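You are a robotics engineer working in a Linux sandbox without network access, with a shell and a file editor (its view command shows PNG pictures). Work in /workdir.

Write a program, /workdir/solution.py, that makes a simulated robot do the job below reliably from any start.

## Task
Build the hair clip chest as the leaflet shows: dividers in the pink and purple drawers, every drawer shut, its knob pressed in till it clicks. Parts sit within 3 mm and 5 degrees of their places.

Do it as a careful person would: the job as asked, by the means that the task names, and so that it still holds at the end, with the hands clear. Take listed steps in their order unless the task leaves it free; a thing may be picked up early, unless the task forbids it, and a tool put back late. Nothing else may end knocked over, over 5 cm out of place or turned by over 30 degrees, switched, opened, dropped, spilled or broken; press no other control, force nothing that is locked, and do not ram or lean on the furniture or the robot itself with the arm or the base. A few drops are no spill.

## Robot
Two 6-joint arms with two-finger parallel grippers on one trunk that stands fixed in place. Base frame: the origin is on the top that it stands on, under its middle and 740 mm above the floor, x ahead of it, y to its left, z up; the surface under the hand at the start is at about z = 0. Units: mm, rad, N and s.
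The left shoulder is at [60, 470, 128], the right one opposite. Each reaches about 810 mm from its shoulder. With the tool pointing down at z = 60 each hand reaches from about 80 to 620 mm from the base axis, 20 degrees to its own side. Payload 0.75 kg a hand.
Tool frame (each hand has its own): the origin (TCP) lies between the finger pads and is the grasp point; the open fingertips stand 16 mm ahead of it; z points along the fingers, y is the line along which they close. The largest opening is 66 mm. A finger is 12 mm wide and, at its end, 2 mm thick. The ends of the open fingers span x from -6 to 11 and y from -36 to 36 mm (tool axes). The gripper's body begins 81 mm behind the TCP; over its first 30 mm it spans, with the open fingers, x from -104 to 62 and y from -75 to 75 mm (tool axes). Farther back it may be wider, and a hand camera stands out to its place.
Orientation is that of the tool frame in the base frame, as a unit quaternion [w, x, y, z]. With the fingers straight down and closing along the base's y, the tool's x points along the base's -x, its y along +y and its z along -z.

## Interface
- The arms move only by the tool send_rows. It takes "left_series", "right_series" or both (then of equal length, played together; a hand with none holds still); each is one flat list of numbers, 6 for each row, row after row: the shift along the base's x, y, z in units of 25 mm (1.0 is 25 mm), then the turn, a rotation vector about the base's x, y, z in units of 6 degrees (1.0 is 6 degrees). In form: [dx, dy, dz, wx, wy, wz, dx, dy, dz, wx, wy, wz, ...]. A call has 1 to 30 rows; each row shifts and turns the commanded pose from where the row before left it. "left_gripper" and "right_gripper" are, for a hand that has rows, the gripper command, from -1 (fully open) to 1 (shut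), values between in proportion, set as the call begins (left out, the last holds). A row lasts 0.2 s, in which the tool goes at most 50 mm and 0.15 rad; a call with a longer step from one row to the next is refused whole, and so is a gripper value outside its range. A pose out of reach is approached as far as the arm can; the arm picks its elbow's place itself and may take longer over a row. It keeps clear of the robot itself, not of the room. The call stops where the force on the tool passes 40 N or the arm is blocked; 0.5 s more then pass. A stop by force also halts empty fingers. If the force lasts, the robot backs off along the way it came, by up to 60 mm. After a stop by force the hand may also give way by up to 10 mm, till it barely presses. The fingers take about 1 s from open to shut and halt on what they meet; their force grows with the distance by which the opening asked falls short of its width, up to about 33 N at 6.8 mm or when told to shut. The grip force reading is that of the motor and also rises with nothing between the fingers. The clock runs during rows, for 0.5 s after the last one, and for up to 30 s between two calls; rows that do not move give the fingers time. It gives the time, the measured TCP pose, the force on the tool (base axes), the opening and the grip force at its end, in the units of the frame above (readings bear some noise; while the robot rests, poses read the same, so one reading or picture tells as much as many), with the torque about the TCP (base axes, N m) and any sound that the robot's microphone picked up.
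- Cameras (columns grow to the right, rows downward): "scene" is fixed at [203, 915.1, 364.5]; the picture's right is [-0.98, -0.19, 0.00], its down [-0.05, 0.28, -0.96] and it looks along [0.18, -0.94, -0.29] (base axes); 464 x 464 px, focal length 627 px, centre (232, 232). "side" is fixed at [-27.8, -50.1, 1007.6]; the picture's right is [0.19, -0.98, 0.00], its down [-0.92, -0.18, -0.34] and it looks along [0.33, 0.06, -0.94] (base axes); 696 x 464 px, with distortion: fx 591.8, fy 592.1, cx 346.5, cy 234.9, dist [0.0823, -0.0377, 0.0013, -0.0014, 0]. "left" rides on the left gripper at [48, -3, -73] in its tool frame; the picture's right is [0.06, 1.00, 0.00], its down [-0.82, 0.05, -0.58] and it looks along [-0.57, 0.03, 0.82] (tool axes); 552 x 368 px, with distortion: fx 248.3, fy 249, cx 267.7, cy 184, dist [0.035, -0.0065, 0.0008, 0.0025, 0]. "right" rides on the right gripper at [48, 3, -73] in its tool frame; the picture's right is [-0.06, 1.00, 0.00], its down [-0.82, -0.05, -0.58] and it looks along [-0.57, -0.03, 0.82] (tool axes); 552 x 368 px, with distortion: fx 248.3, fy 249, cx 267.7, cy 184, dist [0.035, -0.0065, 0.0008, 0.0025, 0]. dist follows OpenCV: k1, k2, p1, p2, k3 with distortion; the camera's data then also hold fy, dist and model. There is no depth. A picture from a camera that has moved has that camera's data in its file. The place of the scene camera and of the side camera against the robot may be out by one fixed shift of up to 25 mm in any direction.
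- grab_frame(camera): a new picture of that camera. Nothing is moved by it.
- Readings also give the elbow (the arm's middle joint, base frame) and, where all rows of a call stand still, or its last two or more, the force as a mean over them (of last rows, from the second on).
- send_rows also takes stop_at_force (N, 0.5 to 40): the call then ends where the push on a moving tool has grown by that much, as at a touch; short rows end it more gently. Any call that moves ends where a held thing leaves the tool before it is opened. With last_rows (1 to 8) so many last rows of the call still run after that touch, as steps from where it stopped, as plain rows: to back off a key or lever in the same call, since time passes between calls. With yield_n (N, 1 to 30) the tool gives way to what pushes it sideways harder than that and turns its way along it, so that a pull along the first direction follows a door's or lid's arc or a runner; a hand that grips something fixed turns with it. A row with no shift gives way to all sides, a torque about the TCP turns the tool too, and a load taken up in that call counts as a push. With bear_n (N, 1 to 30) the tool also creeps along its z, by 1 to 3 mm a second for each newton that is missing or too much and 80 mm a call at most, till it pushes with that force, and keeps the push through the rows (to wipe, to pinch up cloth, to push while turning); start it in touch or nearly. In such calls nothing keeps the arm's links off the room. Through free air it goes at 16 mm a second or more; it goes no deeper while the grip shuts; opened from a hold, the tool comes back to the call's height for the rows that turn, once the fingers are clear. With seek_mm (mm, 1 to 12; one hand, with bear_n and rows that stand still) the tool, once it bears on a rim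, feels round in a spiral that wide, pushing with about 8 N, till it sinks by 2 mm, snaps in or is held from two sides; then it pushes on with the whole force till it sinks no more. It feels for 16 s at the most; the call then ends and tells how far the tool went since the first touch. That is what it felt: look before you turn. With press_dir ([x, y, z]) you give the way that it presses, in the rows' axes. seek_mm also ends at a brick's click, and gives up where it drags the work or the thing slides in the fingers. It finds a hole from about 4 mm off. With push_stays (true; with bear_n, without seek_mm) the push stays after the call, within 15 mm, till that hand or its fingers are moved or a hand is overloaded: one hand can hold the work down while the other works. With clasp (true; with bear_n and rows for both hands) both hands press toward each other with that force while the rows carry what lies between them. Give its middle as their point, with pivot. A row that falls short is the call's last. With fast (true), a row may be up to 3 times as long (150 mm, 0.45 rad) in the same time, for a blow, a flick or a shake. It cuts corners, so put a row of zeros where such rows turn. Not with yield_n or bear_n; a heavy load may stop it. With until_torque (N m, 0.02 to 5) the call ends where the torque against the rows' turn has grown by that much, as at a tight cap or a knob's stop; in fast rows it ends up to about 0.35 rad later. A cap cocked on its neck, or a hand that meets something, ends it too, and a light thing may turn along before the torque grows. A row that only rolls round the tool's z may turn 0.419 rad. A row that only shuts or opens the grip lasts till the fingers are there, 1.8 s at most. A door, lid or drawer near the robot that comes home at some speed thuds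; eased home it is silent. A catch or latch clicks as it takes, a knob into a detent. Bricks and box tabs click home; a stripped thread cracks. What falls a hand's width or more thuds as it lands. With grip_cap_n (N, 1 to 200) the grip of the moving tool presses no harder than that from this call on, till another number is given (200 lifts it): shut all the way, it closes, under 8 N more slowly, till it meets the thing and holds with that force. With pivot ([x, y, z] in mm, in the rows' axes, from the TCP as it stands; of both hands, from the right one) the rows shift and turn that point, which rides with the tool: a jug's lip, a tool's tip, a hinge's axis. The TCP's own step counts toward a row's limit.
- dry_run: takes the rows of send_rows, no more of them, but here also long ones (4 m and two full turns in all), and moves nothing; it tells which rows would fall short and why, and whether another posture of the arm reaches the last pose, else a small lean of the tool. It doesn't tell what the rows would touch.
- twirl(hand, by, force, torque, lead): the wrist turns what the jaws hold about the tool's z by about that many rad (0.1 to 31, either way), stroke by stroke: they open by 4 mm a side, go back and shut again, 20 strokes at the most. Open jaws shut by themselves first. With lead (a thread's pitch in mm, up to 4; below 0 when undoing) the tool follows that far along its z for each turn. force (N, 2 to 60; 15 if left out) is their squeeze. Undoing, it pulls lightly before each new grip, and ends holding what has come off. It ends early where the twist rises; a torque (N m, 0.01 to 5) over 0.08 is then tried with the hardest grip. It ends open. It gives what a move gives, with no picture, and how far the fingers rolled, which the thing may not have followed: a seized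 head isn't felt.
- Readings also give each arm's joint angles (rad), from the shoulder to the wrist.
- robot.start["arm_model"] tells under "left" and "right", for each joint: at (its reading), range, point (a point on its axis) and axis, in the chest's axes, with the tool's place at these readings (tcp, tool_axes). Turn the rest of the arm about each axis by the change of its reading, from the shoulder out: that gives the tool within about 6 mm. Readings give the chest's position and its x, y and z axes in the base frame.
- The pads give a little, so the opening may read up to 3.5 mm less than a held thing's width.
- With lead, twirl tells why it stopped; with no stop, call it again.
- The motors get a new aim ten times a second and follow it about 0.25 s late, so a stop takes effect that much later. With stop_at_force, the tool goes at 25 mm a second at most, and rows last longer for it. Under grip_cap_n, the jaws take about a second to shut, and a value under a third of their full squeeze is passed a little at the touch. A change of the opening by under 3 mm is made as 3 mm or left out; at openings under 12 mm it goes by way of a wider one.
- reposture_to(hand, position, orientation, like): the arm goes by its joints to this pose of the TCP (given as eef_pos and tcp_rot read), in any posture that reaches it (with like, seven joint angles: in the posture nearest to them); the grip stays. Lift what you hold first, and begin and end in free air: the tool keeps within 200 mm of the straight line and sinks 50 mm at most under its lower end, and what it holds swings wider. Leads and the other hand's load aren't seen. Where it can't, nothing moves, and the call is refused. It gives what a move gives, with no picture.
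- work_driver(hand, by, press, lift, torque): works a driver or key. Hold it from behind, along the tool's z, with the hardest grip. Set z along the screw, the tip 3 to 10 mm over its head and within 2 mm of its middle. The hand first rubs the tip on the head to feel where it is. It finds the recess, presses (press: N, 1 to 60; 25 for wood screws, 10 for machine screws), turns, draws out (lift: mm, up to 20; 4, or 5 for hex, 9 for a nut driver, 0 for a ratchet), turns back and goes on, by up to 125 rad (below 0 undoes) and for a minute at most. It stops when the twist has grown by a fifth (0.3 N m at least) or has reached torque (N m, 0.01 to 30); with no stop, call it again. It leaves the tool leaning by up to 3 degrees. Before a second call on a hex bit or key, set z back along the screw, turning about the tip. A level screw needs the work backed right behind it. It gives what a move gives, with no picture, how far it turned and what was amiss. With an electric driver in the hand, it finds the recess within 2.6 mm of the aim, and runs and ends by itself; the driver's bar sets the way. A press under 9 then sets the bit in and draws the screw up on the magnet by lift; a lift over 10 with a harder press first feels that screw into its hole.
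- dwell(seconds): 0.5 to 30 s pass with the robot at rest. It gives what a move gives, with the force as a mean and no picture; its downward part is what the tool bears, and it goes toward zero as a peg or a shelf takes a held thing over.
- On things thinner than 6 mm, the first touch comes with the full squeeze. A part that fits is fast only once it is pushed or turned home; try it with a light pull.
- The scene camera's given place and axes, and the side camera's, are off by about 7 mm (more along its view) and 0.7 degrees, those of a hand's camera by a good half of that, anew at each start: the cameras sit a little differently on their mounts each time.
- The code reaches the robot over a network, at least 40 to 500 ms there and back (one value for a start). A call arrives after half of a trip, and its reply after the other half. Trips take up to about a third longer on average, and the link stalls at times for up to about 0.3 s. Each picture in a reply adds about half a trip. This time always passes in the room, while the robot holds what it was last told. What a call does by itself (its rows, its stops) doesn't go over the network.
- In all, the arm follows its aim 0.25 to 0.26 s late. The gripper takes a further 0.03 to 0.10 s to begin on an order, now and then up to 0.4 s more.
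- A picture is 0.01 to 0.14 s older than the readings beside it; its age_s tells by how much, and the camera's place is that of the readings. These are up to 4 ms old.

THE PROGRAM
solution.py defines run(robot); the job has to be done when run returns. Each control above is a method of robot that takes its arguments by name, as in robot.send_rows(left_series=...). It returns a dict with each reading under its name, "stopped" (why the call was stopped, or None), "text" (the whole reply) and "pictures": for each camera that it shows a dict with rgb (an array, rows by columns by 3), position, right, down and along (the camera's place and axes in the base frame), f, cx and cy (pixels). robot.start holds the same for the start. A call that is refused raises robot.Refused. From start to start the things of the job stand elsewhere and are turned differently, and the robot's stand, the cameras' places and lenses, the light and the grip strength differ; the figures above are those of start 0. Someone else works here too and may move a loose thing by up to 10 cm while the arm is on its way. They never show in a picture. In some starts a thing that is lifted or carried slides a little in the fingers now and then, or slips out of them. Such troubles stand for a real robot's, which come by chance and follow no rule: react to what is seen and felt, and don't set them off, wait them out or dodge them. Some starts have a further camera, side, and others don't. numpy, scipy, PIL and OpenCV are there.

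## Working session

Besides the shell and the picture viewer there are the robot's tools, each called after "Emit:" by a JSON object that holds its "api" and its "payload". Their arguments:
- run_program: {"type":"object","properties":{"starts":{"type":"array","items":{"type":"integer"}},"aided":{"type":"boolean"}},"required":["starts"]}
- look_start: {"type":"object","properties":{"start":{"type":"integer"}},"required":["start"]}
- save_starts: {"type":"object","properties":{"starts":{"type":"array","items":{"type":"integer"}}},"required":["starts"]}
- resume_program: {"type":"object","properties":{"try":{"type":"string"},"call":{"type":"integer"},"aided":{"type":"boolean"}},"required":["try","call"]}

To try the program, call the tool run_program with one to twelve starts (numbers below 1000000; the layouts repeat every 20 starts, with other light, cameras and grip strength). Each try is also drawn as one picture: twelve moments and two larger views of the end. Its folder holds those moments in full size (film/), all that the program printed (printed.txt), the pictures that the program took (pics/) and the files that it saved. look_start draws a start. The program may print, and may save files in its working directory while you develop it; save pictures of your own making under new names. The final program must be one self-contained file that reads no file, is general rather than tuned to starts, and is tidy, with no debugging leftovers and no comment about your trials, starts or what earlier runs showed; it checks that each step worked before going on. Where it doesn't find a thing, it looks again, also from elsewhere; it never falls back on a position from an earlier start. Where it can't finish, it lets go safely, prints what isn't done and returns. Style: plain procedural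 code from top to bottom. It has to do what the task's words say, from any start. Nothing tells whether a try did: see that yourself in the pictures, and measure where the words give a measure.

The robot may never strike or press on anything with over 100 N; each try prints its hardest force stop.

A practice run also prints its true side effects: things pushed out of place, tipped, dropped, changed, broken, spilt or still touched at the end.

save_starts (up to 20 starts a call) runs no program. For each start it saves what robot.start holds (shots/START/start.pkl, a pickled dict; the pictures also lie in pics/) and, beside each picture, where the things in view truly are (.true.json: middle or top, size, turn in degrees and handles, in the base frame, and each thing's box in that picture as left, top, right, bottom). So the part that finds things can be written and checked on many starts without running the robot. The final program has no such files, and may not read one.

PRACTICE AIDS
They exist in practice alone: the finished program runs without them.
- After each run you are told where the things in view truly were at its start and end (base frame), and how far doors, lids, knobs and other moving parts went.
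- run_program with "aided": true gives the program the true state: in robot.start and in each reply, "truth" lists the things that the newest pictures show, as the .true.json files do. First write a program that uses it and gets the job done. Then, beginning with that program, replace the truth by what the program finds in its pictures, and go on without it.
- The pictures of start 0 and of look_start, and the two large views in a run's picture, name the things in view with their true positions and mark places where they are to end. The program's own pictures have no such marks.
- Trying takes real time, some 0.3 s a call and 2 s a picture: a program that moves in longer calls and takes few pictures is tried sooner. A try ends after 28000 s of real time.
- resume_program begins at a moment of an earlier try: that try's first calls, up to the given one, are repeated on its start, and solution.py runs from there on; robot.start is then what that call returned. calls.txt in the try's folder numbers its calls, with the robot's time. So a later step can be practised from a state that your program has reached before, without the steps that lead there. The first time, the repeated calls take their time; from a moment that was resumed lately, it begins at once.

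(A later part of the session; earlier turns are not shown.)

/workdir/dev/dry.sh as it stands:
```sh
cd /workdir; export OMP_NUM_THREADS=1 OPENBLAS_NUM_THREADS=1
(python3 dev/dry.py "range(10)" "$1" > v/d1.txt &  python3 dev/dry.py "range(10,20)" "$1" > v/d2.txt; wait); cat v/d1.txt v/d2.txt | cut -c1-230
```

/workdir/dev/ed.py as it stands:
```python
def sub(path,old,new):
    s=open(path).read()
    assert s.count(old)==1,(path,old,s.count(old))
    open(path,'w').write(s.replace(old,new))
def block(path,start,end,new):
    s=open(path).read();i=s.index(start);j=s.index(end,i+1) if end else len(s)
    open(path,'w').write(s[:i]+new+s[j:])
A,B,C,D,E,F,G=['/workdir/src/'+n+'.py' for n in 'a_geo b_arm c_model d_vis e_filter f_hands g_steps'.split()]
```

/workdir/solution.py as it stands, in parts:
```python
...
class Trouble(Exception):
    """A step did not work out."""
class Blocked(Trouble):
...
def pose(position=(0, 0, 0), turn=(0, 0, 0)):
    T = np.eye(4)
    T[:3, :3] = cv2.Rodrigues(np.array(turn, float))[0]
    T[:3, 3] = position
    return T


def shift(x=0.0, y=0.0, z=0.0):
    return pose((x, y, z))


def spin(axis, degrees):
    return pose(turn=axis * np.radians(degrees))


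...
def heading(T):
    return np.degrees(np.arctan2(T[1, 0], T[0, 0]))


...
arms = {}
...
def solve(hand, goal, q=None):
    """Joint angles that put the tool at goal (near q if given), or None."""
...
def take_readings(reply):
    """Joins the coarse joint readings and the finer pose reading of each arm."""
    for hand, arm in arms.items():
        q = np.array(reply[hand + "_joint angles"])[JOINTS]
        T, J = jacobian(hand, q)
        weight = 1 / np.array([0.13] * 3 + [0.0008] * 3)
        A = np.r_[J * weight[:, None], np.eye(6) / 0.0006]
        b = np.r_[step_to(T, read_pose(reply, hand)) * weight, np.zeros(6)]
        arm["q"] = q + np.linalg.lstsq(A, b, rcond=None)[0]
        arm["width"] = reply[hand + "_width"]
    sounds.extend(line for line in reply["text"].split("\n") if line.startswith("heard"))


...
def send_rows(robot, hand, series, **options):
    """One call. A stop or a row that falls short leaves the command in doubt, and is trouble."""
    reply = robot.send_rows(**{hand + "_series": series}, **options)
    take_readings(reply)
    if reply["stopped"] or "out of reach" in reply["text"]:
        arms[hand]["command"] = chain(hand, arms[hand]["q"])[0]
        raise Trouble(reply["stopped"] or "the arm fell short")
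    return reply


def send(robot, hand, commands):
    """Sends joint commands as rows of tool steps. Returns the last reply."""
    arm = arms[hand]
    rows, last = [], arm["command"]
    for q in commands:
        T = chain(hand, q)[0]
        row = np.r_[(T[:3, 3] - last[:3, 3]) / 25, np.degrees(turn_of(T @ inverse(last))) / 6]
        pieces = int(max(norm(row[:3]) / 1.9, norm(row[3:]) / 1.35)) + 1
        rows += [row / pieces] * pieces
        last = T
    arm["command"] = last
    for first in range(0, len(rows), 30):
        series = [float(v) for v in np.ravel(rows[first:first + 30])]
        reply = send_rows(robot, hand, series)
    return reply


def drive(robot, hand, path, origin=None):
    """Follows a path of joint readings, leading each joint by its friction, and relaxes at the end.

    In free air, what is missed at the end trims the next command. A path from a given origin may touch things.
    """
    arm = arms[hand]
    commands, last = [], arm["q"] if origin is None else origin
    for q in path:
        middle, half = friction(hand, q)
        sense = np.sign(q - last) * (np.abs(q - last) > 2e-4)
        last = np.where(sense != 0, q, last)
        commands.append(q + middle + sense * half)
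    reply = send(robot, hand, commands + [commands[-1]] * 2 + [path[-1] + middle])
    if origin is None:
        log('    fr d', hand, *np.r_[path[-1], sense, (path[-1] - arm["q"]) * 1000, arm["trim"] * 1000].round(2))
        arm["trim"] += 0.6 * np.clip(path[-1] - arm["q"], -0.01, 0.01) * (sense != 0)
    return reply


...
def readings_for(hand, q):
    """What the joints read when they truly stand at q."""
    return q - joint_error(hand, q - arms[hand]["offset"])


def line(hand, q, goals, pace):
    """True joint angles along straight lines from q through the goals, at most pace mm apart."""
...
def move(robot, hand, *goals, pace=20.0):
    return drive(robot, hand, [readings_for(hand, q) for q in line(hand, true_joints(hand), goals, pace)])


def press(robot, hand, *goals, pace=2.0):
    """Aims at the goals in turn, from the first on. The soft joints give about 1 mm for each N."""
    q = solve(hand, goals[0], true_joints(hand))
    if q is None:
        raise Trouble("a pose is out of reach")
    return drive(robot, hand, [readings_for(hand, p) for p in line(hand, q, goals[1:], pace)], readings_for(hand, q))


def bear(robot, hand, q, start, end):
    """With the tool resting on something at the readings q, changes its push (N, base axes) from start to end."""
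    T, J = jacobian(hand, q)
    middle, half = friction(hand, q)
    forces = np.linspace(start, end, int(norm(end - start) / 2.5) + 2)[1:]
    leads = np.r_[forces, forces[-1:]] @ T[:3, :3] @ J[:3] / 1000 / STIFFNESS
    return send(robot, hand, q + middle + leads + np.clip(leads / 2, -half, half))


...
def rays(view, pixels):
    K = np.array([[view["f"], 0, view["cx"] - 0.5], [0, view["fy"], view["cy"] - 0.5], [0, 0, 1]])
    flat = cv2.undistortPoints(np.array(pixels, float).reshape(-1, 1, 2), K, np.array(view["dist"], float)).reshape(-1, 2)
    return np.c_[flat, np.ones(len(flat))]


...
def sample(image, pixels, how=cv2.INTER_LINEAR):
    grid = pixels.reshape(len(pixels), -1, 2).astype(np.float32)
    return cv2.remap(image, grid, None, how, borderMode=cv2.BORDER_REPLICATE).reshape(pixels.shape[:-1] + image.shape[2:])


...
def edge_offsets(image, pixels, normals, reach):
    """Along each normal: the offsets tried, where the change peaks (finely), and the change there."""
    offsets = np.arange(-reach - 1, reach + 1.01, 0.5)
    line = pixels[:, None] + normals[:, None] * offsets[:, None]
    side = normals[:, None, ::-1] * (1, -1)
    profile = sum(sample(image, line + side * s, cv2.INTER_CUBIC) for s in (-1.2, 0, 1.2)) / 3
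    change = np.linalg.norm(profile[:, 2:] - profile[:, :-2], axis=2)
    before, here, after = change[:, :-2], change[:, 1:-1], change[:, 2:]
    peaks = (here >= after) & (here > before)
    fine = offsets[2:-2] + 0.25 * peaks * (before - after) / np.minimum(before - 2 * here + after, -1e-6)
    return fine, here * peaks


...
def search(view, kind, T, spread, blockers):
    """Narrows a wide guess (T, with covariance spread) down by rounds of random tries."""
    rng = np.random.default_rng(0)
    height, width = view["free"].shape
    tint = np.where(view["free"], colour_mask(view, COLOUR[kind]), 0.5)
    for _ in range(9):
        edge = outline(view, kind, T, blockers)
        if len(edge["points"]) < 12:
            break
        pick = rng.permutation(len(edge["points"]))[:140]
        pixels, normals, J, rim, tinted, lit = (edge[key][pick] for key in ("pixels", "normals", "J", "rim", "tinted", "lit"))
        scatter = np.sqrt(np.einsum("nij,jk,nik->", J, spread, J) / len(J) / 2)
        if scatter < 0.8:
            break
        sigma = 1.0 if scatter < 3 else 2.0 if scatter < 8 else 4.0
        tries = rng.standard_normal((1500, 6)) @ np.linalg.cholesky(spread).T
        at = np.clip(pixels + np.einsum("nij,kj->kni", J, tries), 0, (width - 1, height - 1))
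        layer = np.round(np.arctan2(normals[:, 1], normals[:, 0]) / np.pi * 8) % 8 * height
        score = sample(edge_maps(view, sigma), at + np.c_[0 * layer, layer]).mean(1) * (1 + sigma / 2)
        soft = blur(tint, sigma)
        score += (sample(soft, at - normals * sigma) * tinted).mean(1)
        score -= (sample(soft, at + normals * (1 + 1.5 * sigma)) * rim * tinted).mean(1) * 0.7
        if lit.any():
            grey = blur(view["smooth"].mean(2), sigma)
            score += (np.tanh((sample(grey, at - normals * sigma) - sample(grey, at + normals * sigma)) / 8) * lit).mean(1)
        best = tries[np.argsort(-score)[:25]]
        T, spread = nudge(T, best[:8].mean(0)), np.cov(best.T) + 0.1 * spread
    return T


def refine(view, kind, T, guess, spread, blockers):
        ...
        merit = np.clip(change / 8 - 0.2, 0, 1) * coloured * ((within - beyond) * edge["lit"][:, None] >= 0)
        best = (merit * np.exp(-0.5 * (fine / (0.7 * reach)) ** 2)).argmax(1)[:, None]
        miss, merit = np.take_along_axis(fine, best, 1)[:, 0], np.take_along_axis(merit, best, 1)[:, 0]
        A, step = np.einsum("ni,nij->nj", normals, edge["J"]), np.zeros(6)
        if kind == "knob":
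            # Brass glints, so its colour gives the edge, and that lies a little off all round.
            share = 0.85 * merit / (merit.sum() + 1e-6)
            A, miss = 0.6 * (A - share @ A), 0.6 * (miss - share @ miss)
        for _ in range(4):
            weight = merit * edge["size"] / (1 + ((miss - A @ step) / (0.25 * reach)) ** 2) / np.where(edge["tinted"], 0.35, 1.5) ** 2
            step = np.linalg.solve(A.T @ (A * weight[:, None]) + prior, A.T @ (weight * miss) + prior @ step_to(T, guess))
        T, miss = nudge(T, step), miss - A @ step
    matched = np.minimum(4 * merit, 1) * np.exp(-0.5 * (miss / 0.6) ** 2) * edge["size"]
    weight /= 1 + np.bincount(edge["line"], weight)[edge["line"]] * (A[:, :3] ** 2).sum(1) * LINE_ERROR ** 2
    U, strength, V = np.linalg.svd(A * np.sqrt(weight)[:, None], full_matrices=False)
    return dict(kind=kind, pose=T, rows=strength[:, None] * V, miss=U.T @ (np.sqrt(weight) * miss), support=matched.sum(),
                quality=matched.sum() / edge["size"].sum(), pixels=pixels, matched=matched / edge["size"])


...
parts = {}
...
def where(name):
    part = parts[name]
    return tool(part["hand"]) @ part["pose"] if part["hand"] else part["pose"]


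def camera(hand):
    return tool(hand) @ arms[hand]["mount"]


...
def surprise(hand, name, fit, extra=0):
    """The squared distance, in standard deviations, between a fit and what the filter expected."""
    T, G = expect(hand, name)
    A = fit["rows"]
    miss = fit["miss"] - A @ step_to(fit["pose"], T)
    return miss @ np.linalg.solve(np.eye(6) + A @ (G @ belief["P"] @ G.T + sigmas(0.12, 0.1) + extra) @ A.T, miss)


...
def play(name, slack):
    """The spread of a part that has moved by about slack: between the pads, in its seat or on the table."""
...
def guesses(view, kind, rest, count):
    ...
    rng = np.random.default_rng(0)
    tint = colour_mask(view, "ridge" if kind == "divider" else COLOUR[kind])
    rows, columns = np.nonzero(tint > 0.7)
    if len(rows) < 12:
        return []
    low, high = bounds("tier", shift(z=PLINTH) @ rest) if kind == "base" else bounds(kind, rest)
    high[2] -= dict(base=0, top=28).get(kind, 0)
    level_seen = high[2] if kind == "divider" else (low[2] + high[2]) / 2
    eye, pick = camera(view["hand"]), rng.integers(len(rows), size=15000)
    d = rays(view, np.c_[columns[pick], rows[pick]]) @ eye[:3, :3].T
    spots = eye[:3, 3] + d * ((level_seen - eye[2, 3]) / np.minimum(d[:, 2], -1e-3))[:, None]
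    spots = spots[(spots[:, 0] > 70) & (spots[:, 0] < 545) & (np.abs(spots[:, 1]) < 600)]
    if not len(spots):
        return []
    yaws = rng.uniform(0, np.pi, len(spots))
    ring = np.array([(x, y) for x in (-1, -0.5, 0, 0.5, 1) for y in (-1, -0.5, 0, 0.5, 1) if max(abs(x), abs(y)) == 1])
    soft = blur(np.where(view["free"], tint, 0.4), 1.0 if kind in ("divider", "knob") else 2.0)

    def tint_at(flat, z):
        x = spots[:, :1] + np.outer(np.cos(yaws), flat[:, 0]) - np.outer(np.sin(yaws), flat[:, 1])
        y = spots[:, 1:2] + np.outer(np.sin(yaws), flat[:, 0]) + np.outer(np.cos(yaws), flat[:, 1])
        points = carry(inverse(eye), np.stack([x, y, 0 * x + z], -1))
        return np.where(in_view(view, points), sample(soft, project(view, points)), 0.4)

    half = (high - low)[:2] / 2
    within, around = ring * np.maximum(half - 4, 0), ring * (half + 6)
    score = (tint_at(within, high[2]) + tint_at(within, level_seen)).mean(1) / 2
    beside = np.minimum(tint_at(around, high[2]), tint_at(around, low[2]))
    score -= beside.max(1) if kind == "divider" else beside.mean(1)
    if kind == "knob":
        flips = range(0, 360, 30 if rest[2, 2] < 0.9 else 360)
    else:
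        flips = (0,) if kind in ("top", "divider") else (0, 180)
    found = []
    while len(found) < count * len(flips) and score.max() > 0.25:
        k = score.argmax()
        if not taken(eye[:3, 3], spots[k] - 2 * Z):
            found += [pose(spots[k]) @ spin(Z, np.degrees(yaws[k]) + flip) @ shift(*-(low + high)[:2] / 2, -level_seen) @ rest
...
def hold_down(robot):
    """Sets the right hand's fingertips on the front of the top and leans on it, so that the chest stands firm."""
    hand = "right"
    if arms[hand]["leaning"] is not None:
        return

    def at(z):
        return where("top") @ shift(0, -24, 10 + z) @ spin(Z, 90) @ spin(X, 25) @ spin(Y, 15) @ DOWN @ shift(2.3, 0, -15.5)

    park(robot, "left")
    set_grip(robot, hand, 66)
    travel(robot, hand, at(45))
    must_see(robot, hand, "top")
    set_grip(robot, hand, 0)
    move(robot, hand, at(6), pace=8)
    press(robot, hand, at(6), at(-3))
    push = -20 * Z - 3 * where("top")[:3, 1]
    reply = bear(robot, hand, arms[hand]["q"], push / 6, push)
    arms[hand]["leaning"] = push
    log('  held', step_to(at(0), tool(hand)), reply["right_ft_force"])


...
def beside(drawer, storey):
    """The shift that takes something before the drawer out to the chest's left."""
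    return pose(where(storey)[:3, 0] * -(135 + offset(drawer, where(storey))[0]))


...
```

```bash
cd /workdir && cat > /tmp/e.py <<'EOF'
exec(open('dev/ed.py').read())
sub(B,'''        raise Trouble(reply["stopped"] or "the arm fell short")
    return reply
''','''        raise Trouble(reply["stopped"] or "the arm fell short")
''')
sub(B,'"""Sends joint commands as rows of tool steps. Returns the last reply."""','"""Sends joint commands as rows of tool steps."""')
sub(B,'''        series = [float(v) for v in np.ravel(rows[first:first + 30])]
        reply = send_rows(robot, hand, series)
    return reply
''','''        send_rows(robot, hand, [float(v) for v in np.ravel(rows[first:first + 30])])
''')
sub(B,'    reply = send(robot, hand, commands + [commands[-1]] * 2','    send(robot, hand, commands + [commands[-1]] * 2')
sub(B,'''-0.01, 0.01) * (sense != 0)
    return reply
''','''-0.01, 0.01) * (sense != 0)
''')
sub(B,'    return drive(robot, hand, [readings_for(hand, q) for q in line(hand, true','    drive(robot, hand, [readings_for(hand, q) for q in line(hand, true')
sub(B,'    return drive(robot, hand, [readings_for(hand, p) for p','    drive(robot, hand, [readings_for(hand, p) for p')
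sub(B,'    return send(robot, hand, q + middle + leads','    send(robot, hand, q + middle + leads')
sub(G,'    reply = bear(robot, hand, arms[hand]["q"], push / 6, push)','    bear(robot, hand, arms[hand]["q"], push / 6, push)')
sub(G,''', reply["right_ft_force"])''',')')
EOF
python3 /tmp/e.py
cat > dev/final.py <<'EOF'
import ast,glob,re,collections
text=''.join(open(f).read() for f in sorted(glob.glob('/workdir/src/[a-y]_*.py')))
text=''.join(l for l in text.splitlines(True) if not re.match(r'\s*(log|note)\(',l))
tree=ast.parse(text)
open('/workdir/solution.py','w').write(text)
loads=collections.Counter(n.id for n in ast.walk(tree) if isinstance(n,ast.Name) and isinstance(n.ctx,ast.Load))
top=set()
for n in tree.body:
    if isinstance(n,(ast.FunctionDef,ast.ClassDef)): top.add(n.name)
    elif isinstance(n,ast.Assign): top|={m.id for t in n.targets for m in ast.walk(t) if isinstance(m,ast.Name)}
    elif isinstance(n,(ast.Import,ast.ImportFrom)): top|={a.asname or a.name for a in n.names}
print('unused top',[t for t in top if not loads[t]])
import builtins
for f in tree.body:
    if isinstance(f,ast.FunctionDef):
        st={n.id for n in ast.walk(f) if isinstance(n,ast.Name) and isinstance(n.ctx,ast.Store)}
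        st|={a.arg for n in ast.walk(f) if isinstance(n,ast.arguments) for a in n.args+n.kwonlyargs+[x for x in (n.vararg,n.kwarg) if x]}
        st|={n.name for n in ast.walk(f) if isinstance(n,(ast.FunctionDef,ast.ExceptHandler)) and n is not f and n.name}
        ld={n.id for n in ast.walk(f) if isinstance(n,ast.Name) and isinstance(n.ctx,ast.Load)}
        if st-ld-{'_'}: print('unused in',f.name,st-ld-{'_'})
        if ld-st-top-set(dir(builtins)): print('UNDEFINED in',f.name,ld-st-top-set(dir(builtins)))
        if st&top: print('shadows in',f.name,st&top)
print(len(text.splitlines()),'lines; longest',max(map(len,text.splitlines())))
EOF
python3 dev/final.py; grep -n "log(\|note(\|print(\|open(" solution.py; awk 'length>130' solution.py | wc -l; grep -n "#" solution.py | grep -v -- "------"
```

```text
unused top ['run']
shadows in take_readings {'line'}
shadows in edge_offsets {'line'}
shadows in search {'pick'}
shadows in guesses {'pick', 'beside'}
1973 lines; longest 137
514:    L = np.log(blur(rgb, 1.0) + 6)
604:    light = np.log(blur(view["rgb"].max(2), 2.0) + 30)
1519:                print("Trouble:", trouble)
1919:            print("Trouble:", trouble)
1969:        print("Not done:", ", ".join(to_do))
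1973:        print("The hands could not be cleared.")
8
370:# A part's origin is the middle of its foot; x runs along its width and its front faces -y.
397:# How each kind may rest: on the table, on a tray, in a rack, or lying.
471:# The finger's outline in tool axes, with y counted outward from the middle of its pad.
670:    # A drawer is brighter on top than on its shaded inner faces; lit says on which side of the edge the top lies.
742:            # Brass glints, so its colour gives the edge, and that lies a little off all round.
761:# Per arm it keeps 24 numbers: joint offsets, flex under weight, a local joint error, the camera's mount.
762:# Per part it keeps a pose: in the base frame, or in the tool's axes while a hand holds the part.
1298:# Per kind: grasps, the width between the pads, and the opening on the way in.
1305:# The like for shifting a part that lies too awkwardly for those.
1528:    # The second nearest part on each side counts, so that one false sighting does no harm.
1594:    # The plinth tells the base from a tier, but its edges are too soft for fine work.
1668:    # The fingertips stay above the storey's walls, as they would wedge between those when they open.
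1787:# Where the pin's tip is wiped to, about the hole as it is seen. Along x, the line of sight, that is least certain.
```

```bash
cd /workdir && cat dev/lib.py | head -20; time bash dev/dry.sh "[0]"
```

```text
import glob
for _f in sorted(glob.glob('/workdir/src/[a-y]_*.py'))+['/workdir/dev/dbg.py']: exec(compile(open(_f).read(),_f,'exec'))
def restore(path):
    d=pickle.load(open(path,'rb'))
    for a,k in((arms,'arms'),(parts,'parts'),(belief,'belief')): a.clear();a.update(d[k])
    return make_view(d['pic']['hand'],d['pic'])
0 0 ok (346 0 -89) [('r', 1)] {'hands': (18.62, "put_knob['pink 2', 'tier 2']"), 'table': (3.55, "put_knob['purple 2', 'base']")}
1 1 ok (346 0 -89) [('l', 1)] {'hands': (18.62, "put_knob['pink 2', 'tier 2']"), 'table': (3.55, "put_knob['purple 2', 'base']")}
2 2 ok (346 0 -90) [('l', 1)] {'hands': (18.62, "put_knob['pink 2', 'tier 2']"), 'table': (3.55, "put_knob['purple 2', 'base']")}
3 3 ok (346 0 -90) [('l', 1)] {'hands': (18.62, "put_knob['pink 2', 'tier 2']"), 'table': (3.55, "put_knob['purple 2', 'base']")}
4 4 ok (346 0 -90) [('l', 1)] {'wall': (0.3, "put_drawer['pink', 'tier 2', -1]"), 'hands': (18.62, "put_knob['pink 2', 'tier 2']"), 'table': (3.55, "put_knob['purple 2', 'base']")}
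5 5 ok (346 0 -89) [('l', 1)] {'hands': (18.62, "put_knob['pink 2', 'tier 2']"), 'table': (3.55, "put_knob['purple 2', 'base']")}
6 6 ok (346 0 -90) [('l', 1)] {'hands': (18.62, "put_knob['pink 2', 'tier 2']"), 'table': (3.55, "put_knob['purple 2', 'base']")}
7 7 ok (346 0 -89) [('l', 1)] {'hands': (18.62, "put_knob['pink 2', 'tier 2']"), 'table': (3.55, "put_knob['purple 2', 'base']")}
8 8 ok (346 0 -90) [('l', 1)] {'hands': (18.62, "put_knob['pink 2', 'tier 2']"), 'table': (3.55, "put_knob['purple 2', 'base']")}
9 9 ok (346 0 -90) [('l', 1)] {'wall': (-4.65, "put_drawer['pink', 'tier 2', -1]"), 'hands': (18.62, "put_knob['pink 2', 'tier 2']"), 'table': (3.55, "put_knob['purple 2', 'base']")}
10 10 ok (333 -56 -105) [('r', 1)] {'hands': (17.51, "put_knob['purple 2', 'base']"), 'table': (3.55, "put_knob['purple 2', 'base']")}
11 11 ok (346 0 -90) [('l', 1)] {'wall': (-14.58, "put_drawer['pink', 'tier 2', -1]"), 'hands': (18.62, "put_knob['pink 2', 'tier 2']"), 'table': (3.55, "put_knob['purple 2', 'base']")}
12 12 ok (346 0 -90) [('l', 1)] {'hands': (18.62, "put_knob['pink 2', 'tier 2']"), 'table': (3.55, "put_knob['purple 2', 'base']")}
13 13 ok (346 0 -90) [('l', 1)] {'wall': (3.61, "put_drawer['pink', 'tier 2', -1]"), 'hands': (18.62, "put_knob['pink 2', 'tier 2']"), 'table': (3.55, "put_knob['purple 2', 'base']")}
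14 14 ok (344 -6 -91) [('l', 1)] {'hands': (16.31, "put_knob['purple 2', 'base']"), 'table': (3.55, "put_knob['purple 2', 'base']")}
15 15 ok (346 0 -90) [('l', 1)] {'hands': (18.62, "put_knob['pink 2', 'tier 2']"), 'table': (3.55, "put_knob['purple 2', 'base']")}
16 16 ok (346 0 -90) [('l', 1)] {'hands': (18.62, "put_knob['pink 2', 'tier 2']"), 'table': (3.55, "put_knob['purple 2', 'base']")}
17 17 ok (333 -56 -105) [('r', 1)] {'hands': (17.5, "put_knob['purple 2', 'base']"), 'table': (3.55, "put_knob['purple 2', 'base']")}
18 18 ok (346 0 -90) [('l', 1)] {'wall': (-1.55, "put_drawer['pink', 'tier 2', -1]"), 'hands': (18.62, "put_knob['pink 2', 'tier 2']"), 'table': (3.55, "put_knob['purple 2', 'base']")}
19 19 ok (346 0 -90) [('l', 1)] {'hands': (18.62, "put_knob['pink 2', 'tier 2']"), 'table': (3.55, "put_knob['purple 2', 'base']")}
real	1m40.954s
user	3m19.206s
sys	0m1.031s
```

```bash
cd /workdir && awk 'length>125 {print FILENAME":"FNR": "length": "$0}' src/*.py | grep -v "log(" 
```

```text
src/b_arm.py:173: 133:         change[idle] = -np.linalg.solve(J[3:, idle].T @ J[3:, idle] + 0.01 * np.eye(3), J[3:, idle].T @ J[3:, moved] @ change[moved])
src/b_arm.py:242: 129:         room = np.r_[reading - limits[:, 0], limits[:, 1] - reading, reading[2] - 0.45, reading[4] - 0.1, (elbow[1] + 505) / 100]
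src/c_model.py:21: 126: KNOB_PROFILE = [(0.7, 0), (0.7, 1.3), (1.4, 2.05), (5.6, 2.05), (5.6, 4.8), (6.3, 4.8), (10.5, 3.3), (11.2, 3.3), (11.2, 6.7),
src/c_model.py:78: 127:                 rows.append(np.r_[here @ (r0, 0, z0), here @ normals[k - 1], here @ normals[k], r0 / (5.7 if r0 > 4 else 1.9)])
src/c_model.py:80: 130:                 rows.append(np.r_[here @ (r0 + f * (r1 - r0), 0, z0 + f * (z1 - z0)), before @ normals[k], after @ normals[k], 1])
src/d_vis.py:72: 136:         margins = dict(ridge=[(0.3 - np.abs(u - 0.03)) / 0.06, (0.12 - np.abs(v)) / 0.05, (light - 0.72) / 0.15, (ridge - 0.25) / 0.15],
src/d_vis.py:207: 128:     return dict(points=E[:, :3], pixels=pixels, normals=normals, J=J, rim=facing.min(1) < 0, line=E[:, 10].astype(int), lit=lit,
src/d_vis.py:236: 126:         pixels, normals, J, rim, tinted, lit = (edge[key][pick] for key in ("pixels", "normals", "J", "rim", "tinted", "lit"))
src/d_vis.py:270: 133:         within, beyond = (sample(view["smooth"], pixels[:, None] + normals[:, None] * (fine[..., None] + s)).sum(2) for s in (-1, 1))
src/d_vis.py:280: 134:             weight = merit * edge["size"] / (1 + ((miss - A @ step) / (0.25 * reach)) ** 2) / np.where(edge["tinted"], 0.35, 1.5) ** 2
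src/e_filter.py:202: 137:         if fit and fit["support"] > (3 if part["kind"] == "knob" else 8) and surprise(hand, name, fit, own + play(name, slack + 1)) < 30:
src/e_filter.py:295: 126:             found += [pose(spots[k]) @ spin(Z, np.degrees(yaws[k]) + flip) @ shift(*-(low + high)[:2] / 2, -level_seen) @ rest
src/f_hands.py:188: 133: SIDE_STEPS = ((0, 0), (0, 0), (1, 0), (-1, 0), (0, 1), (0, -1), (1, 1), (-1, -1), (1, -1), (-1, 1), (2, 0), (-2, 0), (0, 2), (0, -2))
src/f_hands.py:235: 134:     racks = np.mean([part["origin"][:3, 3] for part in parts.values() if part["kind"] in ("divider", "knob") and "origin" in part], 0)
src/g_steps.py:25: 135:     return [start, shift(z=6) @ start] + [shift(spot[0, 3], y, start[2, 3] + 6) @ spin(Z, heading(start) + turn * f) for y, f in stops]
```

```bash
cd /workdir && cat > /tmp/e.py <<'EOF'
exec(open('dev/ed.py').read())
sub(B,'''        change[idle] = -np.linalg.solve(J[3:, idle].T @ J[3:, idle] + 0.01 * np.eye(3), J[3:, idle].T @ J[3:, moved] @ change[moved])
''','''        turn = J[3:, moved] @ change[moved]
        change[idle] = -np.linalg.solve(J[3:, idle].T @ J[3:, idle] + 0.01 * np.eye(3), J[3:, idle].T @ turn)
''')
sub(B,'''reading[2] - 0.45, reading[4] - 0.1, (elbow[1] + 505) / 100]''','''reading[2] - 0.45, reading[4] - 0.1,
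                     (elbow[1] + 505) / 100]''')
sub(B,'''sounds.extend(line for line in reply["text"].split("\\n") if line.startswith("heard"))''','''sounds.extend(text for text in reply["text"].split("\\n") if text.startswith("heard"))''')
sub(C,'''(11.2, 3.3), (11.2, 6.7),
                (12, 7.5),''','''(11.2, 3.3),
                (11.2, 6.7), (12, 7.5),''')
sub(C,'''                rows.append(np.r_[here @ (r0, 0, z0), here @ normals[k - 1], here @ normals[k], r0 / (5.7 if r0 > 4 else 1.9)])
''','''                length = r0 / (5.7 if r0 > 4 else 1.9)
                rows.append(np.r_[here @ (r0, 0, z0), here @ normals[k - 1], here @ normals[k], length])
''')
sub(C,'''                rows.append(np.r_[here @ (r0 + f * (r1 - r0), 0, z0 + f * (z1 - z0)), before @ normals[k], after @ normals[k], 1])
''','''                point = here @ (r0 + f * (r1 - r0), 0, z0 + f * (z1 - z0))
                rows.append(np.r_[point, before @ normals[k], after @ normals[k], 1])
''')
sub(D,'''(light - 0.72) / 0.15, (ridge - 0.25) / 0.15],''','''(light - 0.72) / 0.15,
                              (ridge - 0.25) / 0.15],''')
sub(D,'''    line = pixels[:, None] + normals[:, None] * offsets[:, None]
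''','''    across = pixels[:, None] + normals[:, None] * offsets[:, None]
''')
sub(D,'sample(image, line + side * s,','sample(image, across + side * s,')
sub(D,'''rim=facing.min(1) < 0, line=E[:, 10].astype(int), lit=lit,
                size=''','''rim=facing.min(1) < 0, line=E[:, 10].astype(int),
                lit=lit, size=''')
sub(D,'''        pick = rng.permutation(len(edge["points"]))[:140]
        pixels, normals, J, rim, tinted, lit = (edge[key][pick] for key in ("pixels", "normals", "J", "rim", "tinted", "lit"))
''','''        some = rng.permutation(len(edge["points"]))[:140]
        pixels, normals, J, rim, tinted, lit = (edge[key][some]
                                                for key in ("pixels", "normals", "J", "rim", "tinted", "lit"))
''')
sub(D,'''(fine[..., None] + s)).sum(2) for s in (-1, 1))''','''(fine[..., None] + s)).sum(2)
                          for s in (-1, 1))''')
sub(D,'''        for _ in range(4):
            weight = merit * edge["size"] / (1 + ((miss - A @ step) / (0.25 * reach)) ** 2) / np.where(edge["tinted"], 0.35, 1.5) ** 2
''','''        noise = np.where(edge["tinted"], 0.35, 1.5)
        for _ in range(4):
            weight = merit * edge["size"] / (1 + ((miss - A @ step) / (0.25 * reach)) ** 2) / noise ** 2
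''')
sub(E,'''        if fit and fit["support"] > (3 if part["kind"] == "knob" else 8) and surprise(hand, name, fit, own + play(name, slack + 1)) < 30:
''','''        shows = fit and fit["support"] > (3 if part["kind"] == "knob" else 8)
        if shows and surprise(hand, name, fit, own + play(name, slack + 1)) < 30:
''')
sub(E,'''    eye, pick = camera(view["hand"]), rng.integers(len(rows), size=15000)
    d = rays(view, np.c_[columns[pick], rows[pick]]) @ eye[:3, :3].T
''','''    eye, some = camera(view["hand"]), rng.integers(len(rows), size=15000)
    d = rays(view, np.c_[columns[some], rows[some]]) @ eye[:3, :3].T
''')
sub(E,'''    beside = np.minimum(tint_at(around, high[2]), tint_at(around, low[2]))
    score -= beside.max(1) if kind == "divider" else beside.mean(1)
''','''    outside = np.minimum(tint_at(around, high[2]), tint_at(around, low[2]))
    score -= outside.max(1) if kind == "divider" else outside.mean(1)
''')
sub(E,'''            found += [pose(spots[k]) @ spin(Z, np.degrees(yaws[k]) + flip) @ shift(*-(low + high)[:2] / 2, -level_seen) @ rest
                      for flip in flips]
''','''            centred = shift(*-(low + high)[:2] / 2, -level_seen) @ rest
            found += [pose(spots[k]) @ spin(Z, np.degrees(yaws[k]) + flip) @ centred for flip in flips]
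''')
sub(F,'''(1, -1), (-1, 1), (2, 0), (-2, 0), (0, 2), (0, -2))''','''(1, -1), (-1, 1),
              (2, 0), (-2, 0), (0, 2), (0, -2))''')
sub(F,'''    racks = np.mean([part["origin"][:3, 3] for part in parts.values() if part["kind"] in ("divider", "knob") and "origin" in part], 0)
''','''    racks = np.mean([part["origin"][:3, 3] for part in parts.values()
                     if part["kind"] in ("divider", "knob") and "origin" in part], axis=0)
''')
sub(G,'''    return [start, shift(z=6) @ start] + [shift(spot[0, 3], y, start[2, 3] + 6) @ spin(Z, heading(start) + turn * f) for y, f in stops]
''','''    route = [shift(spot[0, 3], y, start[2, 3] + 6) @ spin(Z, heading(start) + turn * f) for y, f in stops]
    return [start, shift(z=6) @ start] + route
''')
EOF
python3 /tmp/e.py && python3 dev/final.py && rm -rf src_047 && cp -r src src_047 && cp solution.py final_047.py && python3 -c "import solution"
```

```text
unused top ['run']
1985 lines; longest 125
```

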